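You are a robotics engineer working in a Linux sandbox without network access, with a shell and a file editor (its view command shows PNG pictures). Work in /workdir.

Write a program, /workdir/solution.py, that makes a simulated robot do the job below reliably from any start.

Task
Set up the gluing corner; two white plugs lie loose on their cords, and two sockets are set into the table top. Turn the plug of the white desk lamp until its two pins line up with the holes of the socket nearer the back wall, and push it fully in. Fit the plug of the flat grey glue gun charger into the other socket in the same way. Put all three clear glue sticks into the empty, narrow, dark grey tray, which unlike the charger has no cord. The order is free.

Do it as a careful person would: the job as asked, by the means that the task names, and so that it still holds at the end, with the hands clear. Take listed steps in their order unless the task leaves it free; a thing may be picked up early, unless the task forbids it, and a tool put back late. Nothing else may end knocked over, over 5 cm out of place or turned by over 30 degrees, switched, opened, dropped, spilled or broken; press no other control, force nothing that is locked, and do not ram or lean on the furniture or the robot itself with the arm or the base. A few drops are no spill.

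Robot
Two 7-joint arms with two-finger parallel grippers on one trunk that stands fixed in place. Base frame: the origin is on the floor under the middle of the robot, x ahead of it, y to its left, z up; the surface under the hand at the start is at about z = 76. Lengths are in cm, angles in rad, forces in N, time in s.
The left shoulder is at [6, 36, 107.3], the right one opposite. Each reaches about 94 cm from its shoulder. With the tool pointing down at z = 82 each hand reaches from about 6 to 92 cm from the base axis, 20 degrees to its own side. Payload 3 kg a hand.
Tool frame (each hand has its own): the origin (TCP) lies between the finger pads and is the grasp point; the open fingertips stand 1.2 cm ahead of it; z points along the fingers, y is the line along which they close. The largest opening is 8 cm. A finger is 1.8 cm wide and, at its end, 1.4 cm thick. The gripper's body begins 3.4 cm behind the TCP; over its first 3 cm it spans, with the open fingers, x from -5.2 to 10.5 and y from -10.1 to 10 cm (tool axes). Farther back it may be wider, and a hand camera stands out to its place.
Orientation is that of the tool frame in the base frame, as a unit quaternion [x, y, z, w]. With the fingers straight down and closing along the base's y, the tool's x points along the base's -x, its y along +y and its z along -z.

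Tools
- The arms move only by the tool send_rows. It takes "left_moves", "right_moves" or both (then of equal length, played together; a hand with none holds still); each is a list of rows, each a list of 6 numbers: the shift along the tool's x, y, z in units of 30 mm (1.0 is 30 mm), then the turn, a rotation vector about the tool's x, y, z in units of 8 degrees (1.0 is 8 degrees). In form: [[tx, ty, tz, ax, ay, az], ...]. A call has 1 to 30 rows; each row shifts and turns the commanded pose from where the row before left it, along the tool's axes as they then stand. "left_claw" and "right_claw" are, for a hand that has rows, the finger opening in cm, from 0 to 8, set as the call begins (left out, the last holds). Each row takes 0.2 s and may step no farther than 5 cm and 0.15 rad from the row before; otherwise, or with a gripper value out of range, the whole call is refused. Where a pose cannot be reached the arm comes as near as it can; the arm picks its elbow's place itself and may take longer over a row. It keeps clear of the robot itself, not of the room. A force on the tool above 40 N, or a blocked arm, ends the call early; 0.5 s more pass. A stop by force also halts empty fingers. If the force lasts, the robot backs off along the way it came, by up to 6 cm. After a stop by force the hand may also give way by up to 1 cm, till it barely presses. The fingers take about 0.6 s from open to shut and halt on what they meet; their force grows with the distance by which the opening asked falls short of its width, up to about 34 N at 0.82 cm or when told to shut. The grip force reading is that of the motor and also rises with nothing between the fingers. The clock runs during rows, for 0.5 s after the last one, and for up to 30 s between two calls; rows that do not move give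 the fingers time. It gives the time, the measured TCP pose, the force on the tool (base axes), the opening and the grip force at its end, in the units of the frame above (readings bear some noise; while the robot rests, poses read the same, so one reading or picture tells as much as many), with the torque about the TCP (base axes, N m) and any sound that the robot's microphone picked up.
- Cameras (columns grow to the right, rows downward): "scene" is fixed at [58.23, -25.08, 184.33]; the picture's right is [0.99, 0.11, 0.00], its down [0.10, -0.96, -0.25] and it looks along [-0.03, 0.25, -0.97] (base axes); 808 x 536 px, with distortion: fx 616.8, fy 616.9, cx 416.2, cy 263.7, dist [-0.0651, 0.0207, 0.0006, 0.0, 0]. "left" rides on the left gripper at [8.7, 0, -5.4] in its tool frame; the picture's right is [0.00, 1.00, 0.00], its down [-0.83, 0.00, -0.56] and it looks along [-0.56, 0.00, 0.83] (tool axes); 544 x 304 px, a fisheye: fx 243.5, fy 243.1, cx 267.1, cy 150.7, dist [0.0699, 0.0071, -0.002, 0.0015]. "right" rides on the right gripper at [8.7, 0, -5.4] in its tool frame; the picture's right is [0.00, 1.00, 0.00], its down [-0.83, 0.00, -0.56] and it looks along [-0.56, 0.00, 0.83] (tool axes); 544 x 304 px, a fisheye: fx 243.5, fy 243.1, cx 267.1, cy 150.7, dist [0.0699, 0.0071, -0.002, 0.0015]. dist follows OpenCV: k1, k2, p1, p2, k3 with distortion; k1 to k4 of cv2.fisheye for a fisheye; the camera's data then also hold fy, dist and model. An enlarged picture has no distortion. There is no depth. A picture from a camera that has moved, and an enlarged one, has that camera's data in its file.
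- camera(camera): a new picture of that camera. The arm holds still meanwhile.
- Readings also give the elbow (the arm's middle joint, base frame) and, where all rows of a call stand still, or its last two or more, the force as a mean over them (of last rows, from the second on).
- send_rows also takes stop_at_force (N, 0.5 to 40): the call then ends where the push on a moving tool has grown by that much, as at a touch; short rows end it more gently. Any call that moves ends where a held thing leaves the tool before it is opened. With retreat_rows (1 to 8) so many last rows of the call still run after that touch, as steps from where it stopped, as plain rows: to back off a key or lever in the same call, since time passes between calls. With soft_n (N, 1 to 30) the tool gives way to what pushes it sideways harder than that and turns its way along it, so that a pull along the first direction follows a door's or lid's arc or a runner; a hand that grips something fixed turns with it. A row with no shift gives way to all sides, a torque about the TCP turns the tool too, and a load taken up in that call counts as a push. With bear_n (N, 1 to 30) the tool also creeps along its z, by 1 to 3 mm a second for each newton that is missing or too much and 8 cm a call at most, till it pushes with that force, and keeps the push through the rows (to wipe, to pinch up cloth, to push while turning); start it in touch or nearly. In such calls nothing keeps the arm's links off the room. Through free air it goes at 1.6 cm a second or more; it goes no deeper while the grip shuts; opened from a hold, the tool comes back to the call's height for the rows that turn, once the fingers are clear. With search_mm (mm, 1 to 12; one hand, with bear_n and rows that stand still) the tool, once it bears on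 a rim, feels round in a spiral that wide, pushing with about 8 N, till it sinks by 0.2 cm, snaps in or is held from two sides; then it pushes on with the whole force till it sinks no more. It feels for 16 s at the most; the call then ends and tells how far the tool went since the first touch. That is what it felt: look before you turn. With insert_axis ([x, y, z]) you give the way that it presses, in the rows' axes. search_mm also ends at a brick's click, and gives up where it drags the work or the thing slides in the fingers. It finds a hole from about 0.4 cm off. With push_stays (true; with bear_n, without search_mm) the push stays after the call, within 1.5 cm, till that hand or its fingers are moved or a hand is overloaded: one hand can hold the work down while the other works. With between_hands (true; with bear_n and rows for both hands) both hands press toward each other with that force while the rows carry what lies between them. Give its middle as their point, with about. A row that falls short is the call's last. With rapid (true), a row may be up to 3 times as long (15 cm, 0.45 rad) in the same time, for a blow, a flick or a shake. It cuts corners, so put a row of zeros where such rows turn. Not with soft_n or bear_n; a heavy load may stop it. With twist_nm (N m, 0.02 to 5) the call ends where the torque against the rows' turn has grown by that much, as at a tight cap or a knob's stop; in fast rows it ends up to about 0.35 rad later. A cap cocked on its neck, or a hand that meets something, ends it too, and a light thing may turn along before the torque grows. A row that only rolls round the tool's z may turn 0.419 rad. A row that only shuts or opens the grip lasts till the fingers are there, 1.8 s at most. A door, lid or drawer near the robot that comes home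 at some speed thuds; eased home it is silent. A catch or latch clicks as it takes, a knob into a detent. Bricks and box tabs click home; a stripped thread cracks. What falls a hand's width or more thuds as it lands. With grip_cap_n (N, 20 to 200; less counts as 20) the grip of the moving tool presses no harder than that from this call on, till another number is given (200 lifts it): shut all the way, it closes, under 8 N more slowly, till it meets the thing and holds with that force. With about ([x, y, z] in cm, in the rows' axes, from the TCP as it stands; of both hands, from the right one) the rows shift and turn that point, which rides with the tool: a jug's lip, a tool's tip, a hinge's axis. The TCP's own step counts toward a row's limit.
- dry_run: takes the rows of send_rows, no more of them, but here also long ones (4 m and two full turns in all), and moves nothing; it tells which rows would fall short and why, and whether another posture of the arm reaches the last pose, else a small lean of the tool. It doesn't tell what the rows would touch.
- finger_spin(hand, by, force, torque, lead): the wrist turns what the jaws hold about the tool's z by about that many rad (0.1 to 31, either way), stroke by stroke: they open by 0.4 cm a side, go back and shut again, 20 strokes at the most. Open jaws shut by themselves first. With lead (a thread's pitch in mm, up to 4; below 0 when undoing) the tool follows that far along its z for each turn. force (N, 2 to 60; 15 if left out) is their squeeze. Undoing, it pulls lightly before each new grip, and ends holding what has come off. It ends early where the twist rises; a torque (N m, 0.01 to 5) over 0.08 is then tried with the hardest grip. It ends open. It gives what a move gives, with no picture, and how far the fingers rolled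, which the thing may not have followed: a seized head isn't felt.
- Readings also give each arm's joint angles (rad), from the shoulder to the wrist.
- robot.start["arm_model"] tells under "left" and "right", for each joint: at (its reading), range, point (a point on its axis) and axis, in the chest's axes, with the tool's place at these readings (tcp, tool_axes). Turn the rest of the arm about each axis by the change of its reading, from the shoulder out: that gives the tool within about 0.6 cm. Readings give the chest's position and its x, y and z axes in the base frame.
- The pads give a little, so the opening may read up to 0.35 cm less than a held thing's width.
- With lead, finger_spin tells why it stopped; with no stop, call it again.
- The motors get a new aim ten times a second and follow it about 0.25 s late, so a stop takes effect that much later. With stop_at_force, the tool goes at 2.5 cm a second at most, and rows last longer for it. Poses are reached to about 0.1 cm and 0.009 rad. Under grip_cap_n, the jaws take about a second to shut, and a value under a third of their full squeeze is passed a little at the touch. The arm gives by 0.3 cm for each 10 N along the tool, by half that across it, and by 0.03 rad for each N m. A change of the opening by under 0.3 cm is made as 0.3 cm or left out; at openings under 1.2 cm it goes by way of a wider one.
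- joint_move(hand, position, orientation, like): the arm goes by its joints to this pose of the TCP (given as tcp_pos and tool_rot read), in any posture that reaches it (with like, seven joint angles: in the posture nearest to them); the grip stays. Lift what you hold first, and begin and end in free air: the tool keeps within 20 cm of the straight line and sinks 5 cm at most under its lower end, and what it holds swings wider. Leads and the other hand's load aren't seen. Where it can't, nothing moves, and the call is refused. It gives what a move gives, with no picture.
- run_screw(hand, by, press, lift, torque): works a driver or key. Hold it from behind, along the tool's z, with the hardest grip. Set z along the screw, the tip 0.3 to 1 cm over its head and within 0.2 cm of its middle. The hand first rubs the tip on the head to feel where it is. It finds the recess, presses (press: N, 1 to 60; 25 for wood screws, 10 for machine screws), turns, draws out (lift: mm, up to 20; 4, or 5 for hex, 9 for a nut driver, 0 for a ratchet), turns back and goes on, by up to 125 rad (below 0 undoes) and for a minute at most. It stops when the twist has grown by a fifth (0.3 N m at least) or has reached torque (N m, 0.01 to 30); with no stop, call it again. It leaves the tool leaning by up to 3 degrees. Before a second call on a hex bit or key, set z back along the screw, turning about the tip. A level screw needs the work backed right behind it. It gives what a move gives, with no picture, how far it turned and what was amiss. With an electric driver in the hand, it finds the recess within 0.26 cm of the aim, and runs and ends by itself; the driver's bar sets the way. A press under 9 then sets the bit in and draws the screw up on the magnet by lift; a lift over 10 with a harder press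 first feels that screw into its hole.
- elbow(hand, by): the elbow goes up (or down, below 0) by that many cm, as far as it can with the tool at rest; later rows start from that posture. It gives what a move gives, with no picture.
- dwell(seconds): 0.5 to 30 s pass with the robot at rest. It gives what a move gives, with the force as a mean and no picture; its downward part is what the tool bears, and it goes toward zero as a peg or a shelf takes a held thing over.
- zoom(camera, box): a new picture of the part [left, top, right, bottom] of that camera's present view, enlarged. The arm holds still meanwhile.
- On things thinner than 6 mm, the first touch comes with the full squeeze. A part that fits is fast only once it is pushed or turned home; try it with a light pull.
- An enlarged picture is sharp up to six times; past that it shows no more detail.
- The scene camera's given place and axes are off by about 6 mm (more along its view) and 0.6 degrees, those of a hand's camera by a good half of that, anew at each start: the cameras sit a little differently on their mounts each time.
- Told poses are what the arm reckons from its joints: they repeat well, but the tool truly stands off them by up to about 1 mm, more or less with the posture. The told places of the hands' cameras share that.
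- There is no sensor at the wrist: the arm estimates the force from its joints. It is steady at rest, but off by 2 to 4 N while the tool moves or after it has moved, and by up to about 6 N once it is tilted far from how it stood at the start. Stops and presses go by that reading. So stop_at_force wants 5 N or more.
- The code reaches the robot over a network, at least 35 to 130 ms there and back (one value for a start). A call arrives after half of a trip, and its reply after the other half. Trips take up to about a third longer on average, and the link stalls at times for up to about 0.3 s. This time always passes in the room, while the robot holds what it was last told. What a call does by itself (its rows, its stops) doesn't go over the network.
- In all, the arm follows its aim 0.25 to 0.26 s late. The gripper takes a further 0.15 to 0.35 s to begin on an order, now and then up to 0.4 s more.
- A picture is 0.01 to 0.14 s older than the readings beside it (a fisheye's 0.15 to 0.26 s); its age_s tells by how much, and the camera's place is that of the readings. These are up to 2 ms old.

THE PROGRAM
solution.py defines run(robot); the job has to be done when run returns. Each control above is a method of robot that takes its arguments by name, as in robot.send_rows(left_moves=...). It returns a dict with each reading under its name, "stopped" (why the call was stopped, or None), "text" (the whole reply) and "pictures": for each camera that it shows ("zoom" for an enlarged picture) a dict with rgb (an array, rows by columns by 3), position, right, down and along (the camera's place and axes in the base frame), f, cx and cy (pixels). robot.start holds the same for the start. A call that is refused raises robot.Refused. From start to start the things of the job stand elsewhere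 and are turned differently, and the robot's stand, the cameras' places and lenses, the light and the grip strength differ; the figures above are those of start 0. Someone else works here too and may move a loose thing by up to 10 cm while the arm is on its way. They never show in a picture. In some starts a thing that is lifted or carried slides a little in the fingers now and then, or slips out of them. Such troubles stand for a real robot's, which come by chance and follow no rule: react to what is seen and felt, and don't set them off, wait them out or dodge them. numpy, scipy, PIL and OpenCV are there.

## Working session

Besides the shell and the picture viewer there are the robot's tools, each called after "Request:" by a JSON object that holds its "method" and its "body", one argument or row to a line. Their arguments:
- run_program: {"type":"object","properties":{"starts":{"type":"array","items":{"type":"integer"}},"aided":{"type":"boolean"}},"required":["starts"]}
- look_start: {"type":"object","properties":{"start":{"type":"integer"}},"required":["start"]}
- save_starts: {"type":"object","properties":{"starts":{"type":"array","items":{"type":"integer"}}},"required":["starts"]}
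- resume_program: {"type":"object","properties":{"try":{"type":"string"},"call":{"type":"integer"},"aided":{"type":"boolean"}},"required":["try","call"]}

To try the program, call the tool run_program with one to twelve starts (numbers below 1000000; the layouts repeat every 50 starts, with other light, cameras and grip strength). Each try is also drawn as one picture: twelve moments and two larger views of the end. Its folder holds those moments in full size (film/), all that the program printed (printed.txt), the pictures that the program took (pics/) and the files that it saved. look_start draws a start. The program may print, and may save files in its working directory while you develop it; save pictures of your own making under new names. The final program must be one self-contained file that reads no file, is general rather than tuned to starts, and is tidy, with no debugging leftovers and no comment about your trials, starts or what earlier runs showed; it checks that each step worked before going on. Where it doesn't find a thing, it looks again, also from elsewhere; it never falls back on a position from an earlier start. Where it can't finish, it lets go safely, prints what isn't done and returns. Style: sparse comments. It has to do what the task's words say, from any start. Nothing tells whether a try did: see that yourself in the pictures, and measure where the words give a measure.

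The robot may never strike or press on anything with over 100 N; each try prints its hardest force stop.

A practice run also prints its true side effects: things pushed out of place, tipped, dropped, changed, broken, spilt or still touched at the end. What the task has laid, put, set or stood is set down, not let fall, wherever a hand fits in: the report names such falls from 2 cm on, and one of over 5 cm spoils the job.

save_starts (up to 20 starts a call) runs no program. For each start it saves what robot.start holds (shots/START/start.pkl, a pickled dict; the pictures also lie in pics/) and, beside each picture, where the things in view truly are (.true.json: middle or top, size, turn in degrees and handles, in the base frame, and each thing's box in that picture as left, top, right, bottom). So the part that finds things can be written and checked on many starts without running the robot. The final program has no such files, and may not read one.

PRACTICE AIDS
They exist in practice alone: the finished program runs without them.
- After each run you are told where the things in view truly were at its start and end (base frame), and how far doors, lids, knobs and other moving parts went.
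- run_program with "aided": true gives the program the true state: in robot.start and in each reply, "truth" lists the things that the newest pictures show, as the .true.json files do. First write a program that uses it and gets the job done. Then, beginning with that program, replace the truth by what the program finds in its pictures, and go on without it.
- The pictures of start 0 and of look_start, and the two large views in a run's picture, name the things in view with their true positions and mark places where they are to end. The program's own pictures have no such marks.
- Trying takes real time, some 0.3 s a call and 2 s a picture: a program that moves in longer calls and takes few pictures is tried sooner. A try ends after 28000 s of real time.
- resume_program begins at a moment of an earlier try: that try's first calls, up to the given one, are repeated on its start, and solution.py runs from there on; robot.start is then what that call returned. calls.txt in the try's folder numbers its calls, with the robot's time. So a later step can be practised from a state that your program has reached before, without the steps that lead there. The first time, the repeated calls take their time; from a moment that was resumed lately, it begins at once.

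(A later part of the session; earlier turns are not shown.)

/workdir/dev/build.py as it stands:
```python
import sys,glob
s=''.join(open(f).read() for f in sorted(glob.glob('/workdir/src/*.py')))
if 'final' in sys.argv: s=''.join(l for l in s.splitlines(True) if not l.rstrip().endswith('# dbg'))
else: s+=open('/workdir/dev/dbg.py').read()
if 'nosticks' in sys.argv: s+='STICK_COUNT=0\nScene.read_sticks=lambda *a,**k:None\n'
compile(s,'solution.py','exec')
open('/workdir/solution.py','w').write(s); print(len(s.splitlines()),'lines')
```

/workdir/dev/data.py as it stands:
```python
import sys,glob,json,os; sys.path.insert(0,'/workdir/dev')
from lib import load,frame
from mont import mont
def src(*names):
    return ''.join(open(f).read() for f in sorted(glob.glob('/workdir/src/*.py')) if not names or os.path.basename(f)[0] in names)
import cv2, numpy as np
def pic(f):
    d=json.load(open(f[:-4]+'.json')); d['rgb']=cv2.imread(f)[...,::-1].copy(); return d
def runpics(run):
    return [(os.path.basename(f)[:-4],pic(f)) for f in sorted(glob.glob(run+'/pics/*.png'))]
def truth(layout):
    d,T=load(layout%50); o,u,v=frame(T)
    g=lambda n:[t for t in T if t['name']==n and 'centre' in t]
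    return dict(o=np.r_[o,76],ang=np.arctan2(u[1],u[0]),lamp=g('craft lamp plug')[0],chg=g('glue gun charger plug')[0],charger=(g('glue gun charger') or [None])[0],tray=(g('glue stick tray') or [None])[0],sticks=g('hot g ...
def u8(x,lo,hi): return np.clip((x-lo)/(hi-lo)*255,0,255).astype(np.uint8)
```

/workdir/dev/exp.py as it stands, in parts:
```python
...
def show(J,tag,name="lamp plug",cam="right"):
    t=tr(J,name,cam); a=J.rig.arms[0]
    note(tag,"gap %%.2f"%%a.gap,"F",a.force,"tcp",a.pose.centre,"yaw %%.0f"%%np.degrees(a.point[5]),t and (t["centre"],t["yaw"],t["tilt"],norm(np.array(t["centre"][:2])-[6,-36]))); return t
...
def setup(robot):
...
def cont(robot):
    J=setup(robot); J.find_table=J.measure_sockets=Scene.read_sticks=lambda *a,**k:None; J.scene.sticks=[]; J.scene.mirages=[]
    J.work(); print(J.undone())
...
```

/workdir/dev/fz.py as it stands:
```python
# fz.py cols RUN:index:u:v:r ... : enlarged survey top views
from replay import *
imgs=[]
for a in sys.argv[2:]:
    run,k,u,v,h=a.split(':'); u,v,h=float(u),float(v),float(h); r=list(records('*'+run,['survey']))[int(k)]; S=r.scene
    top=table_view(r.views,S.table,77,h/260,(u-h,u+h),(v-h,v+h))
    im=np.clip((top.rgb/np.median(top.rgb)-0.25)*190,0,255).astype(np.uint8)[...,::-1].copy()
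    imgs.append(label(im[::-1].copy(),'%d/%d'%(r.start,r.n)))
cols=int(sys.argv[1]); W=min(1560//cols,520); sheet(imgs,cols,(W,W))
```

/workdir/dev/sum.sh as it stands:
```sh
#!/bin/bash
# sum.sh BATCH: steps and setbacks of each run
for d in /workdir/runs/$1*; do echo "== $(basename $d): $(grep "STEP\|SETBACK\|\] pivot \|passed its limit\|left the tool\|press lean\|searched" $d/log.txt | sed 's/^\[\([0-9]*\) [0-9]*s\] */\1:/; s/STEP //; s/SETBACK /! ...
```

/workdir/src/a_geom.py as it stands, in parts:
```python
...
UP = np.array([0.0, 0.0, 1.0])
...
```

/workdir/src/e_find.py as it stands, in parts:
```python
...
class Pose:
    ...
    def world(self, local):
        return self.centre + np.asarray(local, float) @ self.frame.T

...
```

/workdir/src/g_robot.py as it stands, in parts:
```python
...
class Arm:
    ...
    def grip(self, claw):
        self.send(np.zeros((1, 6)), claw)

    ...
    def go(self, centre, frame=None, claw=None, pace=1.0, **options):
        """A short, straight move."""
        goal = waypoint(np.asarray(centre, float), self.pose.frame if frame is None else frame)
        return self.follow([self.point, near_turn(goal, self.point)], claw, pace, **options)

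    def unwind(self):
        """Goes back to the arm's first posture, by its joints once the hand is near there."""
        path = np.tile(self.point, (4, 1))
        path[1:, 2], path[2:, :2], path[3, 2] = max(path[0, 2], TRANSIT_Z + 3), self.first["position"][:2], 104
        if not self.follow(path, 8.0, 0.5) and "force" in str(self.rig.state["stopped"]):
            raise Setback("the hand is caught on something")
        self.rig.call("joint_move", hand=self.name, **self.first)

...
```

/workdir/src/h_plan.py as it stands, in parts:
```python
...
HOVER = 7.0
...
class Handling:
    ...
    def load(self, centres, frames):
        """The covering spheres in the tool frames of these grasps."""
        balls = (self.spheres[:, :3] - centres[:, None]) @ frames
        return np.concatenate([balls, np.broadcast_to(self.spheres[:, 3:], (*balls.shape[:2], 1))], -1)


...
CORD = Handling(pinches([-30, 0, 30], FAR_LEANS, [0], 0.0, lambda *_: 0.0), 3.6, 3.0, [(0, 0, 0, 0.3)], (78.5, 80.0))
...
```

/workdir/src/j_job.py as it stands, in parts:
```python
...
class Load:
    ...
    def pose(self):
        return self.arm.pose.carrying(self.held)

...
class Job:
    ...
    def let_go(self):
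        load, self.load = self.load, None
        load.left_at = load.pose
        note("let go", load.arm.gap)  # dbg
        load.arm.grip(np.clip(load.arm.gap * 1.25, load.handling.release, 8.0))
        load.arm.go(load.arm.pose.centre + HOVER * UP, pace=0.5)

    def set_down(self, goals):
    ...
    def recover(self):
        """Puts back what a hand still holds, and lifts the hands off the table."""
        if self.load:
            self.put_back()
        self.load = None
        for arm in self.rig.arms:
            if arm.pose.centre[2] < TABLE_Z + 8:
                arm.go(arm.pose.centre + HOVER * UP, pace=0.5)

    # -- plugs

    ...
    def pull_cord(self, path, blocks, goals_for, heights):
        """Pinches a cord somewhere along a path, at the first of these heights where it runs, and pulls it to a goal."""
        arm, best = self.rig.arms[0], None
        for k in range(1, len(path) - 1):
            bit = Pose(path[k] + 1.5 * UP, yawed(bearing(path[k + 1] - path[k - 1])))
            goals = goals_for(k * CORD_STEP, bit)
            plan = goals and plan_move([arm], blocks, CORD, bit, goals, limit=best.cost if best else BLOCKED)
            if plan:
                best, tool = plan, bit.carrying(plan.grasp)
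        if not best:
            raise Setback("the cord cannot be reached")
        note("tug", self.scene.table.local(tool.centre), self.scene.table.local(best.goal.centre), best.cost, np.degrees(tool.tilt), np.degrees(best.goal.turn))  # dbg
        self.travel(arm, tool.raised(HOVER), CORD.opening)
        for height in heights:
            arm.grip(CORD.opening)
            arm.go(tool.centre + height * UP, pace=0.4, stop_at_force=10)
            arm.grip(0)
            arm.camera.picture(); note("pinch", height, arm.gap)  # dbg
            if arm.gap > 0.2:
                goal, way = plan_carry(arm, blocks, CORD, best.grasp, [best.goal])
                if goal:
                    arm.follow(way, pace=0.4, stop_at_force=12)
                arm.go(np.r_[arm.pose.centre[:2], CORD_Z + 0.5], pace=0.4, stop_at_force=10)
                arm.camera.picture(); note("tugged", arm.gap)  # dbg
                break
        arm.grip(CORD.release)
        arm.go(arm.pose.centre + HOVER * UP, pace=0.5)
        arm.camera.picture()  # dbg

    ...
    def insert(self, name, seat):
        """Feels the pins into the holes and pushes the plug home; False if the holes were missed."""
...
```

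```bash
cd /workdir && python3 - <<'E'
import sys; sys.path.insert(0,'dev'); from ed import *
sub(J,"""        load.arm.go(load.arm.pose.centre + HOVER * UP, pace=0.5)
""","""        load.arm.withdraw()
""")
sub(J,"""                arm.go(arm.pose.centre + HOVER * UP, pace=0.5)

    # -- plugs""","""                arm.withdraw()

    # -- plugs""")
sub(J,"""        arm.grip(CORD.release)
        arm.go(arm.pose.centre + HOVER * UP, pace=0.5)
""","""        arm.grip(CORD.release)
        arm.withdraw()
""")
sub(G,"""    def unwind(self):""","""    def withdraw(self):
        \"\"\"Draws the fingers back lengthwise and opens them, so that no loop of cord stays caught on them.\"\"\"
        self.go(self.pose.world([0, 0, -3.5]) + 0.5 * UP, pace=0.5)
        self.go(self.pose.world([0, 0, -3.5]) + 1.0 * UP, claw=8.0, pace=0.3)

    def unwind(self):""")
E
cat > dev/e10.py <<'E'
def run(robot):
    J=setup(robot); a=J.rig.arms[0]; show(J,"before"); a.grip(4.8); show(J,"open"); a.go(a.pose.world([0, 0, -3.5]) + 0.5 * UP, pace=0.5); show(J,"back")
    a.go(a.pose.world([0, 0, -3.5]) + 1.0 * UP, claw=8.0, pace=0.3); t=show(J,"out")
    if t and t['centre'][2]<80: cont(robot)
E
python3 dev/build.py; python3 dev/exp.py dev/e10.py 058_start602 3
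```

```text
2718 lines
```

Request:
{"method": "resume_program", "body": {
  "try": "058_start602",
  "call": 138,
  "aided": true
}}

```text
start 602: the program ran to its end; ended at 276 s after 11 calls; force stops 0; side effects: task lamp cord is still touched; picture: runs/059_start602/film.png
truly, at the start (base frame, cm): glue gun charger plug middle [79.3, -26.6, 78.1], turned 95.0 degrees; socket middle [71.6, -22.1, 75.8], turned -97.0 degrees; craft lamp plug middle [92.2, -16.7, 78.1], turned -158.0 degrees; socket middle [90.9, -24.3, 75.8], turned -97.0 degrees; hot glue stick middle [29.6, 26.9, 76.3], turned 158.0 degrees; glue stick tray top [38.2, 4.5, 76.2], turned 117.0 degrees; hot glue stick middle [29.0, -8.4, 76.3], turned -57.0 degrees; hot glue stick middle [25.9, 5.3, 76.3], turned 130.0 degrees; silicone glue mat middle [60.3, 22.1, 76.1], turned -94.0 degrees; lamp arm middle [87.8, 23.0, 117.2], turned to -60.0 degrees (shut -60.0, open 60.0); polishing cloth middle [65.0, -57.7, 88.3], its own corners [[53.8, -43.2, 88.3], [50.5, -67.9, 88.3], [75.5, -71.6, 88.3], [78.8, -46.9, 88.4]], 100% lying open; plain butterfly candle holder middle [89.7, 21.1, 81.4], turned -105.0 degrees; lamp key middle [86.1, 1.4, 78.0], slid to -0.0 (shut 0.0, open 0.2); silver spray paint middle [86.8, -47.0, 95.8], turned -97.0 degrees; spray paint button middle [86.8, -47.0, 104.4], slid to -0.0 (shut 0.0, open 0.2); craft lamp middle [90.9, 0.8, 95.9], turned -97.0 degrees
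truly, at the end (base frame, cm): glue gun charger plug middle [71.6, -22.0, 77.2], turned 83.0 degrees; socket middle [71.6, -22.1, 75.8], turned -97.0 degrees; craft lamp plug middle [82.1, -13.3, 83.2], turned -173.0 degrees; socket middle [90.9, -24.3, 75.8], turned -97.0 degrees; hot glue stick middle [39.8, 5.5, 76.6], turned 118.0 degrees; glue stick tray top [38.4, 4.6, 76.2], turned 117.0 degrees; hot glue stick middle [37.1, 4.2, 76.6], turned -61.0 degrees; hot glue stick middle [38.4, 5.0, 76.6], turned 118.0 degrees; craft lamp cord middle [80.8, -11.3, 83.4]; glue gun charger cord middle [77.9, -19.7, 77.4]; glue gun charger middle [76.6, -5.8, 77.0], turned -94.0 degrees; glue gun switch middle [42.7, 49.4, 89.1], slid to 0.0 (shut 0.0, open 0.7); craft lamp middle [88.2, 0.2, 95.9], turned -116.0 degrees; lamp key middle [83.9, 2.3, 78.0], slid to -0.0 (shut 0.0, open 0.2); glue gun trigger middle [42.5, 47.5, 83.6], slid to -0.0 (shut 0.0, open 0.8); cordless glue gun middle [42.3, 45.6, 82.4], turned -97.0 degrees
truly, parts that move: lamp arm turns from -60 (shut) to 60 (open) degrees: -60 at the start, -60 to -60 on the way, -60 at the end; lamp key slides from 0 (shut) to 2 (open) mm: -0 at the start, -0 to -0 on the way, -0 at the end; spray paint button slides from 0 (shut) to 2 (open) mm: -0 at the start, -0 to -0 on the way, -0 at the end; glue gun switch slides from 0 (shut) to 7 (open) mm: 0 at the start, 0 to 0 on the way, 0 at the end; glue gun trigger slides from 0 (shut) to 8 (open) mm: -0 at the start, -0 to -0 on the way, -0 at the end
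```

```bash
cd /workdir; cat runs/059_start602/log.txt | cut -c1-200; ls runs/059_start602/pics | grep png | tr '\n' ' '; python3 - <<'E'
import cv2,glob,numpy as np
F=sorted(glob.glob('/workdir/runs/059_start602/pics/*right.png'))[-4:]
I=[cv2.resize(cv2.imread(f),None,fx=1.45,fy=1.45) for f in F]
cv2.imwrite('/workdir/dev/a.png',np.vstack([np.hstack(I[:2]),np.hstack(I[2:])]))
E
```

```text
[1 0s] before gap 3.55 F [1.37 0.58 2.25] tcp [82.62 -16.53 79.83] yaw -7 ((83.60 -16.70 77.80) -97.00 34 79.96)
[3 274s] open gap 4.86 F [0.85 0.22 2.17] tcp [82.54 -16.51 79.68] yaw -7 ((83.40 -17.00 77.80) -119.00 37 79.70)
[5 275s] back gap 4.86 F [1.30 -0.50 -2.00] tcp [81.19 -16.35 83.33] yaw -7 ((82.70 -15.50 79.30) -150.00 56 79.39)
[7 276s] out gap 7.97 F [0.00 1.10 -4.50] tcp [79.94 -16.12 87.52] yaw -7 ((82.10 -13.40 83.20) -173.00 66 79.38)
165_scene.png 166_left.png 167_right.png 168_right.png 170_right.png 172_right.png 174_right.png 
```

View /workdir/dev/a.png

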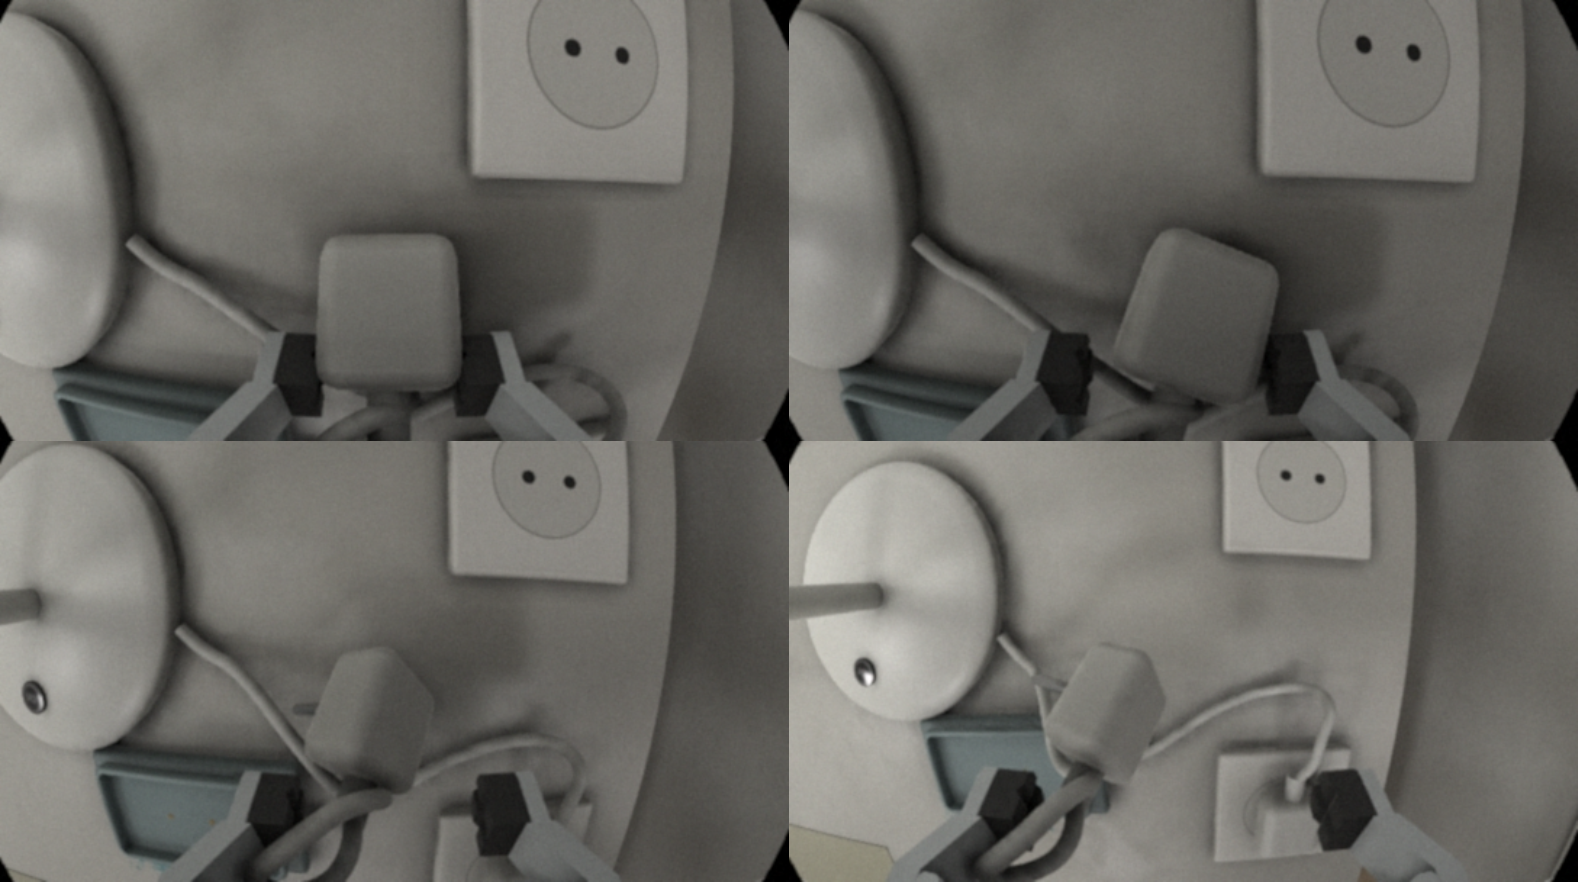

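```bash
cd /workdir/dev; cat t_plan.py | head -30; for l in 05 16 18 20 32; do ls -d ../runs/*start*[0-9] | awk -F'start' -v l=$l '($2%50)==l+0{print $0}' | tail -3 | tr '\n' ' '; echo; done; grep -h "let go" ../runs/05*/log.txt | awk '$5>3.7{print $5}' | tr '\n' ' '; for d in ../runs/05[2-8]*; do n=$(grep "plan right" $d/log.txt | grep -v "goal \[-19.[0-9]* -\?0.00\|goal \[-\?0.[0-9]* -\?0.00\| -0.20\] turn\| 0.55\] turn\|goal \[-[0-9.]* -\?0.00" | wc -l); [ $n -gt 0 ] && echo -n "$(basename $d):$n "; done
```

```text
from t_end import *
def plan(i):
    J,S,V=setup(i); out=[]; t=time.time(); arm=J.rig.arms[0]
    for n in PLUGS:
        own=[n+' plug']+(['charger'] if n=='charger' and S.charger_gap(S.sockets[n].centre)<5 else [])
        B=S.blocks(*own); P=S.plugs[n]; En=S.endings(n,arm.chain.shoulder)
        pl=J.plan_plug(B,n,En,P)
        out.append('NONE' if not pl else '%.1f p%d o%.1f t%d e%.0f%s'%(pl.cost,np.degrees(np.arcsin(pl.grasp.frame[2,0])),norm(pl.grasp.centre[:2]),np.degrees(pl.goal.turn),pl.goal.ending.cost if pl.goal.ending else -1,(' PIVOT' if pl.goal.facing.any() else '')+(' VIA' if not np.isnan(pl.goal.via[0]) else '')+(' FETCH %s'%S.table.local(pl.goal.centre)[:2].round() if not pl.goal.ending else '')+(' skew %d'%np.degrees(pl.skew) if pl.skew else '')))
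    return '%d %s %.0fs'%(i,' | '.join(out),time.time()-t)
if __name__=='__main__':
  from multiprocessing import Pool
  with Pool(2) as p:
    for r in p.imap(plan,list(map(int,sys.argv[1:])) or range(50)): print(r,flush=True)
../runs/043_start305 ../runs/045_start405 ../runs/051_start505 
../runs/017_start316 ../runs/019_start316 ../runs/053_start616 
../runs/041_start368 ../runs/045_start468 ../runs/046_start518 
../runs/023_start320 ../runs/041_start370 ../runs/045_start420 
../runs/029_start432 ../runs/041_start382 ../runs/045_start482 
5.26 5.28 5.70 052_start601:3 052_start602:7 052_start611:2 053_start616:3 054_start628:1 055_start609:17 055_start643:3 055_start644:2 055_start645:1 055_start648:2 058_start602:3 058_start609:1 
```

```bash
cd /workdir; python3 dev/build.py nosticks
```

```text
2720 lines
```

Request:
{"method": "run_program", "body": {
  "starts": [605,618,620,632],
  "aided": true
}}

```text
start 605: the program ran to its end; ended at 1476 s after 690 calls; force stops 0; side effects: none; picture: runs/060_start605/film.png
truly, at the start (base frame, cm): glue gun charger plug middle [67.6, 2.5, 78.1], turned 169.0 degrees; socket middle [74.8, -16.9, 75.8], turned -87.0 degrees; craft lamp plug middle [85.9, -12.4, 78.0], turned -101.0 degrees; socket middle [94.2, -15.9, 75.8], turned -87.0 degrees; hot glue stick middle [42.0, 3.2, 76.3], turned 132.0 degrees; glue stick tray top [29.6, 19.0, 76.2], turned 108.0 degrees; hot glue stick middle [27.6, -10.4, 76.3], turned -132.0 degrees; hot glue stick middle [41.2, 20.8, 76.3], turned -51.0 degrees; lamp arm middle [83.0, 30.3, 117.2], turned to -60.0 degrees (shut -60.0, open 60.0); silicone glue mat middle [56.1, 24.7, 76.1], turned -84.0 degrees; glue gun charger cord middle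 [73.3, 3.8, 77.1]; plain butterfly candle holder middle [85.3, 28.7, 81.4], turned -95.0 degrees; lamp key middle [85.1, 8.7, 78.0], slid to -0.0 (shut 0.0, open 0.2); craft lamp middle [89.9, 8.9, 95.9], turned -87.0 degrees; polishing cloth middle [74.4, -53.2, 88.3], its own corners [[60.9, -40.8, 88.3], [61.9, -65.7, 88.3], [87.1, -65.0, 88.3], [86.1, -40.1, 88.4]], 100% lying open; spray paint button middle [94.0, -38.9, 104.4], slid to -0.0 (shut 0.0, open 0.2)
truly, at the end (base frame, cm): glue gun charger plug middle [74.8, -16.9, 77.2], turned -87.0 degrees; socket middle [74.8, -16.9, 75.8], turned -87.0 degrees; craft lamp plug middle [94.3, -15.9, 77.8], turned -87.0 degrees; socket middle [94.2, -15.9, 75.8], turned -87.0 degrees; hot glue stick middle [42.0, 3.2, 76.3], turned 132.0 degrees; glue stick tray top [29.6, 19.0, 76.2], turned 108.0 degrees; hot glue stick middle [27.6, -10.4, 76.3], turned -132.0 degrees; hot glue stick middle [41.2, 20.8, 76.3], turned -51.0 degrees; craft lamp cord middle [92.1, -9.0, 77.0]; glue gun charger middle [83.1, -4.1, 77.0], turned -165.0 degrees; glue gun charger cord middle [71.2, -11.9, 77.1]; silver spray paint middle [94.0, -38.9, 95.8], turned -87.0 degrees; cordless glue gun middle [34.3, 44.8, 82.4], turned -87.0 degrees; craft lamp middle [89.8, 8.9, 95.9], turned -87.0 degrees; lamp key middle [85.0, 8.6, 78.0], slid to -0.0 (shut 0.0, open 0.2); spray paint button middle [94.0, -38.9, 104.4], slid to -0.0 (shut 0.0, open 0.2)
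truly, parts that move: lamp arm turns from -60 (shut) to 60 (open) degrees: -60 at the start, -60 to -60 on the way, -60 at the end; lamp key slides from 0 (shut) to 2 (open) mm: -0 at the start, -0 to -0 on the way, -0 at the end; spray paint button slides from 0 (shut) to 2 (open) mm: -0 at the start, -0 to -0 on the way, -0 at the end; tweezers leg turns from 0 (shut) to 4 (open) degrees: -0 at the start, -0 to -0 on the way, -0 at the end; glue gun switch slides from 0 (shut) to 7 (open) mm: 0 at the start, 0 to 0 on the way, 0 at the end; spray bottle trigger turns from 0 (shut) to 20 (open) degrees: -0 at the start, -0 to -0 on the way, -0 at the end
Setback (charger): the thing slipped out
Setback (lamp): the thing cannot be carried there in this grasp
Setback (lamp): the thing cannot be carried there in this grasp
Setback (lamp): the cord cannot be reached
Setback (lamp): the thing is stuck
Setback (lamp): the cord cannot be reached
Not done: the lamp's plug is not in its socket

start 618: the program ran to its end; ended at 469 s after 215 calls; force stops 1, the hardest at 45 N; side effects: spray can was pushed out of place; picture: runs/060_start618/film.png
truly, at the start (base frame, cm): glue gun charger plug middle [84.7, -25.9, 78.1], turned 154.0 degrees; socket middle [72.7, -25.3, 75.8], turned -132.0 degrees; craft lamp plug middle [80.2, -10.6, 78.1], turned 43.0 degrees; socket middle [87.3, -38.3, 75.8], turned -132.0 degrees; hot glue stick middle [60.5, 19.8, 76.3], turned 35.0 degrees; glue stick tray top [64.9, 10.9, 76.2], turned 72.0 degrees; hot glue stick middle [50.4, 5.7, 76.3], turned -71.0 degrees; hot glue stick middle [61.3, 31.6, 76.3], turned -16.0 degrees; thread spool middle [48.6, -78.1, 98.6], turned 28.0 degrees; thread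 spool middle [48.6, -78.1, 91.3], turned -132.0 degrees; thread spool middle [42.1, -85.4, 98.6], turned 68.0 degrees; third left findings cabinet drawer middle [50.7, -80.0, 98.2], slid to 0.0 (shut 0.0, open 12.5); thread spool middle [42.1, -85.4, 91.3], turned -92.0 degrees; polishing cloth middle [46.9, -50.7, 88.3], its own corners [[46.1, -32.4, 88.3], [29.1, -50.7, 88.3], [47.5, -68.1, 88.3], [64.4, -49.7, 88.4]], 100% lying open; bottom left findings cabinet drawer middle [50.7, -80.0, 90.9], slid to 0.0 (shut 0.0, open 12.5); third second findings cabinet drawer middle [44.3, -87.2, 98.2], slid to 0.0 (shut 0.0, open 12.5)
truly, at the end (base frame, cm): glue gun charger plug middle [72.8, -25.3, 77.2], turned 48.0 degrees; socket middle [72.7, -25.3, 75.8], turned -132.0 degrees; craft lamp plug middle [87.3, -38.3, 77.2], turned -131.0 degrees; socket middle [87.3, -38.3, 75.8], turned -132.0 degrees; hot glue stick middle [60.5, 19.8, 76.3], turned 35.0 degrees; glue stick tray top [64.9, 10.9, 76.2], turned 72.0 degrees; hot glue stick middle [50.4, 5.7, 76.3], turned -71.0 degrees; hot glue stick middle [61.3, 31.6, 76.3], turned -16.0 degrees; polishing cloth middle [46.9, -50.7, 88.3], its own corners [[46.1, -32.4, 88.3], [29.1, -50.7, 88.3], [47.5, -68.1, 88.3], [64.4, -49.7, 88.4]], 100% lying open; spray bottle middle [59.4, -67.1, 101.5], turned -125.0 degrees; acrylic ice crystal middle [48.5, -78.1, 104.5], turned -168.0 degrees; silver spray paint middle [67.5, -59.8, 95.8], turned -57.0 degrees; thread spool middle [48.6, -78.1, 98.6], turned 28.0 degrees; second left findings cabinet drawer middle [50.7, -80.0, 105.5], slid to -0.0 (shut 0.0, open 12.5); acrylic ice crystal middle [51.3, -80.5, 104.5], turned 167.0 degrees; thread spool middle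 [48.6, -78.1, 91.3], turned -132.0 degrees
truly, parts that move: third left findings cabinet drawer slides from 0 (shut) to 125 (open) mm: 0 at the start, 0 to 0 on the way, 0 at the end; bottom left findings cabinet drawer slides from 0 (shut) to 125 (open) mm: 0 at the start, 0 to 0 on the way, 0 at the end; third second findings cabinet drawer slides from 0 (shut) to 125 (open) mm: 0 at the start, 0 to 0 on the way, 0 at the end; spray paint button slides from 0 (shut) to 2 (open) mm: -0 at the start, -0 to -0 on the way, -0 at the end; top craft chest drawer slides from 0 (shut) to 343 (open) mm: 0 at the start, 0 to 0 on the way, 0 at the end; lamp key slides from 0 (shut) to 2 (open) mm: -0 at the start, -0 to -0 on the way, -0 at the end; second craft chest drawer slides from 0 (shut) to 343 (open) mm: 0 at the start, 0 to 0 on the way, 0 at the end; second left findings cabinet drawer slides from 0 (shut) to 125 (open) mm: -0 at the start, -0 to -0 on the way, -0 at the end
Setback (lamp): there is no clear way for the arm
Setback (lamp): there is no clear way for the arm
Setback (lamp): the arm met something on its way
Setback (lamp): the thing was held back

start 620: the program ran to its end; ended at 724 s after 357 calls; force stops 0; side effects: none; picture: runs/060_start620/film.png
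truly, at the start (base frame, cm): glue gun charger plug middle [74.7, -17.0, 78.1], turned 30.0 degrees; socket middle [75.3, -24.3, 75.8], turned -89.0 degrees; craft lamp plug middle [86.9, -20.6, 78.1], turned -155.0 degrees; socket middle [94.7, -23.8, 75.8], turned -89.0 degrees; hot glue stick middle [35.9, 9.2, 76.3], turned -68.0 degrees; glue stick tray top [43.8, -4.8, 76.2], turned -13.0 degrees; hot glue stick middle [40.5, -28.1, 76.3], turned 18.0 degrees; hot glue stick middle [43.8, 8.1, 76.3], turned 93.0 degrees; glue stick tray middle [43.8, -4.8, 76.9], turned -13.0 degrees; silicone glue mat middle [58.0, 17.9, 76.1], turned -86.0 degrees; glue gun charger cord middle [82.1, -20.2, 77.7]; polishing cloth middle [73.7, -60.5, 88.3], its own corners [[60.6, -47.7, 88.3], [60.8, -72.6, 88.3], [86.0, -72.7, 88.3], [85.9, -47.8, 88.4]], 100% lying open; cordless glue gun middle [36.8, 38.7, 82.4], turned -89.0 degrees; lamp arm middle [85.0, 22.6, 117.2], turned to -60.0 degrees (shut -60.0, open 60.0)
truly, at the end (base frame, cm): glue gun charger plug middle [75.2, -24.3, 77.2], turned 91.0 degrees; socket middle [75.3, -24.3, 75.8], turned -89.0 degrees; craft lamp plug middle [94.8, -23.9, 77.8], turned -89.0 degrees; socket middle [94.7, -23.8, 75.8], turned -89.0 degrees; hot glue stick middle [35.9, 9.2, 76.3], turned -68.0 degrees; glue stick tray top [43.8, -4.8, 76.2], turned -13.0 degrees; hot glue stick middle [40.5, -28.1, 76.3], turned 18.0 degrees; hot glue stick middle [43.8, 8.1, 76.3], turned 93.0 degrees; cordless glue gun middle [36.8, 38.7, 82.4], turned -89.0 degrees; jewelled butterfly candle holder middle [58.4, 52.7, 77.8], turned 155.0 degrees; four-stone rhinestone strip middle [53.4, 60.3, 76.1], turned 107.0 degrees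; large rhinestone sheet middle [56.8, 62.3, 76.0], turned -71.0 degrees; tweezers middle [52.8, 70.2, 76.5], turned 8.0 degrees; tweezers leg middle [52.1, 70.6, 76.4], turned to -0.0 degrees (shut 0.0, open 4.0); polishing cloth middle [73.7, -60.5, 88.3], its own corners [[60.6, -47.7, 88.3], [60.8, -72.6, 88.3], [86.0, -72.7, 88.3], [85.9, -47.8, 88.4]], 100% lying open; wax gem picker middle [54.0, 73.8, 76.3], turned -3.0 degrees
truly, parts that move: lamp arm turns from -60 (shut) to 60 (open) degrees: -60 at the start, -60 to -60 on the way, -60 at the end; lamp key slides from 0 (shut) to 2 (open) mm: -0 at the start, -0 to -0 on the way, -0 at the end; tweezers leg turns from 0 (shut) to 4 (open) degrees: -0 at the start, -0 to -0 on the way, -0 at the end
Setback (charger): the thing is stuck
Setback (lamp): the cord cannot be reached
Setback (lamp): the thing is stuck
Setback (lamp): the thing slipped out
Setback (lamp): the plug is not squarely in the fingers
Setback (lamp): the plug is not squarely in the fingers
Setback (lamp): the cord cannot be reached
Setback (lamp): the thing is stuck
Not done: the lamp's plug is not in its socket

start 632: the program ran to its end; ended at 1110 s after 495 calls; force stops 0; side effects: none; picture: runs/060_start632/film.png
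truly, at the start (base frame, cm): glue gun charger plug middle [84.4, -9.8, 78.1], turned 56.0 degrees; socket middle [73.9, -15.4, 75.8], turned -92.0 degrees; craft lamp plug middle [97.4, -6.0, 78.1], turned -68.0 degrees; socket middle [93.4, -16.0, 75.8], turned -92.0 degrees; hot glue stick middle [40.2, 8.0, 76.3], turned 5.0 degrees; glue stick tray top [29.7, 20.7, 76.2], turned -110.0 degrees; hot glue stick middle [46.2, -6.8, 76.3], turned -5.0 degrees; hot glue stick middle [38.9, 24.9, 76.3], turned -92.0 degrees; silicone glue mat middle [58.8, 27.6, 76.1], turned -89.0 degrees; polishing cloth middle [70.6, -51.5, 88.3], its own corners [[58.2, -38.1, 88.3], [57.1, -63.0, 88.3], [82.3, -64.4, 88.3], [83.4, -39.5, 88.4]], 100% lying open; glue gun trigger middle [38.7, 51.2, 83.6], slid to -0.0 (shut 0.0, open 0.8); spray paint button middle [91.3, -38.9, 104.4], slid to -0.0 (shut 0.0, open 0.2); cordless glue gun middle [38.7, 49.3, 82.4], turned -92.0 degrees; silver spray paint middle [91.3, -38.9, 95.8], turned -92.0 degrees; glue stick tray middle [29.7, 20.7, 76.9], turned -110.0 degrees; spray bottle trigger middle [90.0, -49.2, 110.5], turned to -0.0 degrees (shut 0.0, open 20.0)
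truly, at the end (base frame, cm): glue gun charger plug middle [73.9, -15.4, 77.2], turned -91.0 degrees; socket middle [73.9, -15.4, 75.8], turned -92.0 degrees; craft lamp plug middle [62.8, -6.9, 78.8], turned 74.0 degrees; socket middle [93.4, -16.0, 75.8], turned -92.0 degrees; hot glue stick middle [40.2, 8.0, 76.3], turned 5.0 degrees; glue stick tray top [29.7, 20.7, 76.2], turned -110.0 degrees; hot glue stick middle [46.2, -6.8, 76.3], turned -5.0 degrees; hot glue stick middle [38.9, 24.9, 76.3], turned -92.0 degrees; glue gun trigger middle [38.7, 51.2, 83.6], slid to -0.0 (shut 0.0, open 0.8); cordless glue gun middle [38.7, 49.3, 82.4], turned -92.0 degrees; polishing cloth middle [70.6, -51.5, 88.3], its own corners [[58.2, -38.1, 88.3], [57.1, -63.0, 88.3], [82.3, -64.4, 88.3], [83.4, -39.5, 88.4]], 100% lying open; jewelled butterfly candle holder middle [61.0, 62.2, 77.8], turned 152.0 degrees; three-stone rhinestone strip middle [53.7, 67.4, 76.1], turned -145.0 degrees; four-stone rhinestone strip middle [56.9, 68.1, 76.1], turned 104.0 degrees; four-stone rhinestone strip middle [56.3, 70.1, 76.1], turned 104.0 degrees; silicone glue mat middle [58.8, 27.6, 76.1], turned -89.0 degrees
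truly, parts that move: glue gun trigger slides from 0 (shut) to 8 (open) mm: -0 at the start, -0 to -0 on the way, -0 at the end; spray paint button slides from 0 (shut) to 2 (open) mm: -0 at the start, -0 to -0 on the way, -0 at the end; spray bottle trigger turns from 0 (shut) to 20 (open) degrees: -0 at the start, -0 to -0 on the way, -0 at the end; lamp arm turns from -60 (shut) to 60 (open) degrees: -60 at the start, -60 to -60 on the way, -60 at the end; lamp key slides from 0 (shut) to 2 (open) mm: -0 at the start, -0 to -0 on the way, -0 at the end
Setback (lamp): the cord cannot be reached
Setback (lamp): the cord cannot be reached
Setback (lamp): the cord cannot be reached
Setback (lamp): the cord cannot be reached
Setback (lamp): the cord cannot be reached
Setback (lamp): the cord cannot be reached
Not done: the lamp's plug is not in its socket
```

```bash
cd /workdir; dev/sum.sh 060 | cut -c1-900; cd dev; python3 fz.py 3 060_start605:0:-8:7:17 060_start618:0:-10:7:17 060_start620:0:-8:7:17 060_start632:0:-8:7:17 053_start616:0:-8:7:17 058_start602:0:-8:7:17
```

```text
== 060_start605: 17:charger 26:SLIP 26:!the thing slipped out 38:charger 74:lamp 93:lamp 101:pivot 108:!the thing cannot be carried there in this grasp 121:lamp 129:!the thing cannot be carried there in this grasp 143:lamp 151:pivot 181:press 205:!the cord cannot be reached 218:lamp 238:lamp 259:lamp 279:lamp 300:lamp 320:lamp 339:lamp 348:SLIP 348:!the thing is stuck 359:lamp 367:pivot 393:press 419:!the cord cannot be reached 426:lamp 453:lamp 480:lamp 508:lamp 535:lamp 562:lamp 589:lamp 616:lamp 643:lamp 670:lamp 
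Not done: the lamp's plug is not in its socket
== 060_start618: 17:charger 54:lamp 74:lamp 95:lamp 95:!there is no clear way for the arm 105:lamp 105:!there is no clear way for the arm 116:lamp 117:!the arm met something on its way 131:lamp 140:45N 140:!the thing was held back 154:lamp 188:press 
== 060_start620: 19:charger 26:SLIP 26:!the thing is stuck 40:charger 78:lamp 111:press 139:!the cord cannot be reached 148:lamp 158:SLIP 162:!the thing is stuck 173:lamp 182:SLIP 183:!the thing slipped out 196:lamp 218:lamp 223:!the plug is not squarely in the fingers 242:lamp 247:!the plug is not squarely in the fingers 261:lamp 294:press 322:!the cord cannot be reached 331:lamp 341:SLIP 345:!the thing is stuck 
Not done: the lamp's plug is not in its socket
== 060_start632: 17:lamp 19:!the cord cannot be reached 28:charger 65:lamp 89:lamp 117:lamp 144:lamp 164:lamp 184:lamp 204:lamp 224:lamp 247:lamp 270:lamp 293:lamp 295:!the cord cannot be reached 304:lamp 331:lamp 358:lamp 385:lamp 416:lamp 418:!the cord cannot be reached 432:lamp 434:!the cord cannot be reached 443:lamp 470:lamp 474:!the cord cannot be reached 483:lamp 485:!the cord cannot be reached 
Not done: the lamp's plug is not in its socket
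```

View /workdir/dev/a.png

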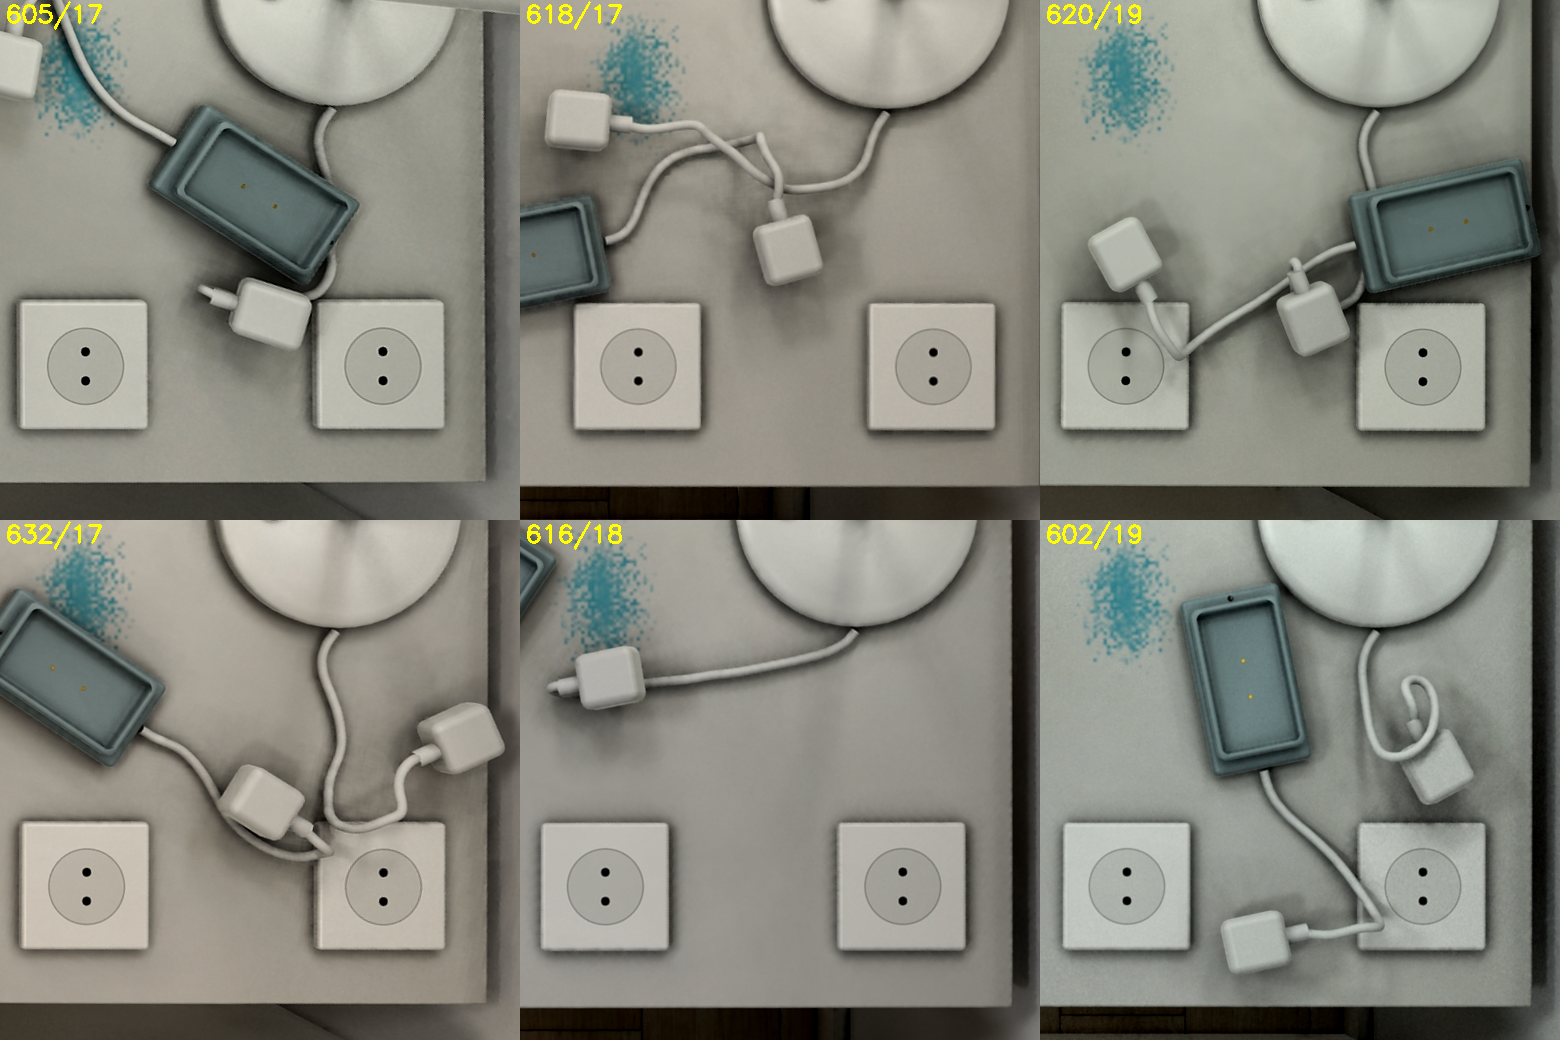

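```bash
cd /workdir; sed -n '/^\[54 /,/^\[154 /p' runs/060_start618/log.txt | grep -v "sticks\|boxes\|lamps\|TRUTH glue\|ending" | cut -c1-190 | head -70
```

```text
[54 84s] plugs (((-19.00 -0.00) 1.00 -9.80 100.00 21.50 18.00) ((-21.00 7.00) 0.80 -4.40 -2.30 21.50 19.00) ((-15.00 2.00) 0.66 -20.70 -4.90 22.00 19.50))
[54 84s]       TRUTH craft lamp plug err [0.30 -0.26 -0.34] z 78.40 yaw err -0.65 tilt 79.22 true 79
[54 84s] STEP lamp
[54 84s] plan right 16.72 grasp [1.27 -0.00 1.42] 45.00 skew 0.00 goal [-18.47 9.36 2.04] turn 90.00
[54 84s] travel right [76.11 -20.01 86.69] 0.63
[56 111s] plug seen [0.13 0.37 0.18] 0.35 78.45
[56 111s]       TRUTH craft lamp plug err [0.47 0.03 -0.17] z 78.40 yaw err -3.05 tilt 78.45 true 79
[56 111s] plan right 15.46 grasp [1.27 -0.00 1.42] 45.00 skew 0.00 goal [-17.87 7.55 2.05] turn 90.00
[60 122s] carry cost 14.47 0.38 turn 102.79
[62 130s] let go 3.98
[74 139s] plugs (((-19.00 -0.00) 1.00 -7.80 100.00 24.50 18.00) ((-20.00 6.00) 0.88 7.40 3.60 21.50 19.00))
[74 139s]       TRUTH craft lamp plug err [0.24 -0.25 -0.07] z 78.20 yaw err 1.68 tilt 39.33 true 38
[74 139s] STEP lamp
[74 139s] plan right 22.28 grasp [-1.27 0.00 1.42] 45.00 skew 0.00 goal [-11.04 5.00 1.93] turn -30.00
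[74 139s] travel right [76.84 -21.26 87.59] 0.68
[76 163s] plug seen [-0.16 -0.09 -0.06] 0.48 40.96
[76 163s]       TRUTH craft lamp plug err [0.03 -0.33 -0.11] z 78.20 yaw err 1.18 tilt 40.96 true 38
[76 163s] plan right 22.56 grasp [-1.27 0.00 1.42] 45.00 skew 0.00 goal [-15.60 9.36 1.89] turn -30.00
[80 173s] carry cost 21.05 0.34 turn -38.25
[82 178s]    stopped: stopped in row 3 (right hand): the force on the tool changed by as much as was asked; the commanded pose now l
[82 178s] let go 3.98
[85 182s] park right 2 [94.51 108.78 65.88 166.20 124.23 81.62] [0.00 0.00 0.00 0.00 0.00 0.00]
[86 188s]    stopped: stopped in row 24 (right hand): the arm was blocked; the commanded pose is now the measured one
[86 188s]    text: the right wrist leant on something, up to 26 N
[87 190s]    stopped: stopped (right hand): the arm was blocked; the commanded pose is now the measured one
[87 190s]    text: the right wrist leant on something, up to 46 N
[87 190s]    text: stopped (right hand): the arm was blocked; the commanded pose is now the measured one
[87 190s] park right 5 [198.07 193.48 180.71 193.36 210.88 173.48] [0.00 0.00 0.00 0.00 0.00 0.00]
[95 190s] plugs (((-19.00 -0.00) 1.00 -12.20 100.00 23.00 18.50) ((-17.00 8.00) 0.96 8.70 -3.40 21.00 19.00))
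[95 190s]       TRUTH craft lamp plug err [0.27 -0.18 -0.68] z 78.90 yaw err 0.54 tilt 28.13 true 29
[95 190s] STEP lamp
[95 190s] travel right [74.03 -22.13 91.06] 202.16
[95 190s] SETBACK there is no clear way for the arm
[95 190s] park right 5 [198.07 193.48 180.71 193.36 210.88 173.48] [0.00 0.00 0.00 0.00 0.00 0.00]
[96 223s]    stopped: stopped in row 4 (right hand): the arm was blocked; the commanded pose is now the measured one
[96 223s]    text: the right wrist leant on something, up to 34 N
[97 225s]    stopped: stopped (right hand): the arm was blocked (hand on something outside); the commanded pose is now the measured 
[97 225s]    text: the right wrist leant on something, up to 19 N
[97 225s]    text: stopped (right hand): the arm was blocked (hand on something outside); the commanded pose is now the measured one
[97 225s] park right 5 [127.91 71.06 63.46 70.22 151.12 58.93] [0.00 0.00 0.00 0.00 0.00 0.00]
[105 225s] plugs (((-19.00 -0.00) 1.00 -8.80 100.00 24.00 18.50) ((-17.00 8.00) 0.95 13.40 -3.10 21.50 19.50))
[105 225s]       TRUTH craft lamp plug err [0.27 -0.19 -0.68] z 78.90 yaw err 0.64 tilt 27.74 true 29
[105 225s] STEP lamp
[105 225s] travel right [74.04 -22.12 91.06] 137.06
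[105 225s] SETBACK there is no clear way for the arm
[105 225s] park right 5 [127.91 71.06 63.46 70.22 151.12 58.93] [0.00 0.00 0.00 0.00 0.00 0.00]
[106 260s]    stopped: stopped in row 4 (right hand): the arm was blocked (hand on something outside); the commanded pose is now the 
[106 260s]    text: the right wrist leant on something, up to 43 N
[107 261s]    stopped: stopped (right hand): the arm was blocked; the commanded pose is now the measured one
[107 261s]    text: the right wrist leant on something, up to 22 N
[107 261s]    text: stopped (right hand): the arm was blocked; the commanded pose is now the measured one
[108 262s]    stopped: stopped in row 2 (right hand): the arm was blocked (hand on something outside); the commanded pose is now the 
[108 262s]    text: the right wrist leant on something, up to 33 N
[116 262s] plugs (((-19.00 -0.00) 1.00 -8.80 100.00 23.50 18.00) ((-17.00 8.00) 0.95 13.70 -3.20 21.50 18.00))
[116 262s]       TRUTH craft lamp plug err [0.28 -0.19 -0.71] z 78.90 yaw err 0.77 tilt 27.52 true 29
[116 262s] STEP lamp
[116 262s] plan right 9.86 grasp [0.00 0.00 0.70] -20.00 skew 0.00 goal [-6.39 0.00 1.99] turn 174.89
[116 262s] travel right [79.95 -21.25 86.65] 2.86
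[117 281s]    stopped: stopped in row 2 (right hand): the arm was blocked (hand on something outside); the commanded pose is now the 
[117 281s]    text: the right wrist leant on something, up to 32 N
[117 281s] SETBACK the arm met something on its way
[118 283s]    stopped: stopped in row 3 (right hand): the arm was blocked (hand on something outside); the commanded pose is now the 
[118 283s]    text: the right wrist leant on something, up to 40 N
[119 286s]    text: the right wrist leant on something, up to 11 N
[131 296s] plugs (((-19.00 -0.00) 1.00 -8.80 100.00 23.00 18.00) ((-17.00 8.00) 0.95 14.80 -2.30 21.50 18.00))
[131 296s]       TRUTH craft lamp plug err [0.28 -0.19 -0.70] z 78.90 yaw err 0.72 tilt 27.36 true 29
[131 296s] STEP lamp
[131 296s] plan right 7.50 grasp [0.00 0.00 0.70] -10.00 skew 0.00 goal [-6.39 0.00 1.99] turn 175.01
[131 296s] travel right [79.95 -21.24 86.66] 0.45
[133 318s] plug seen [0.25 0.09 0.09] 0.40 21.57
```

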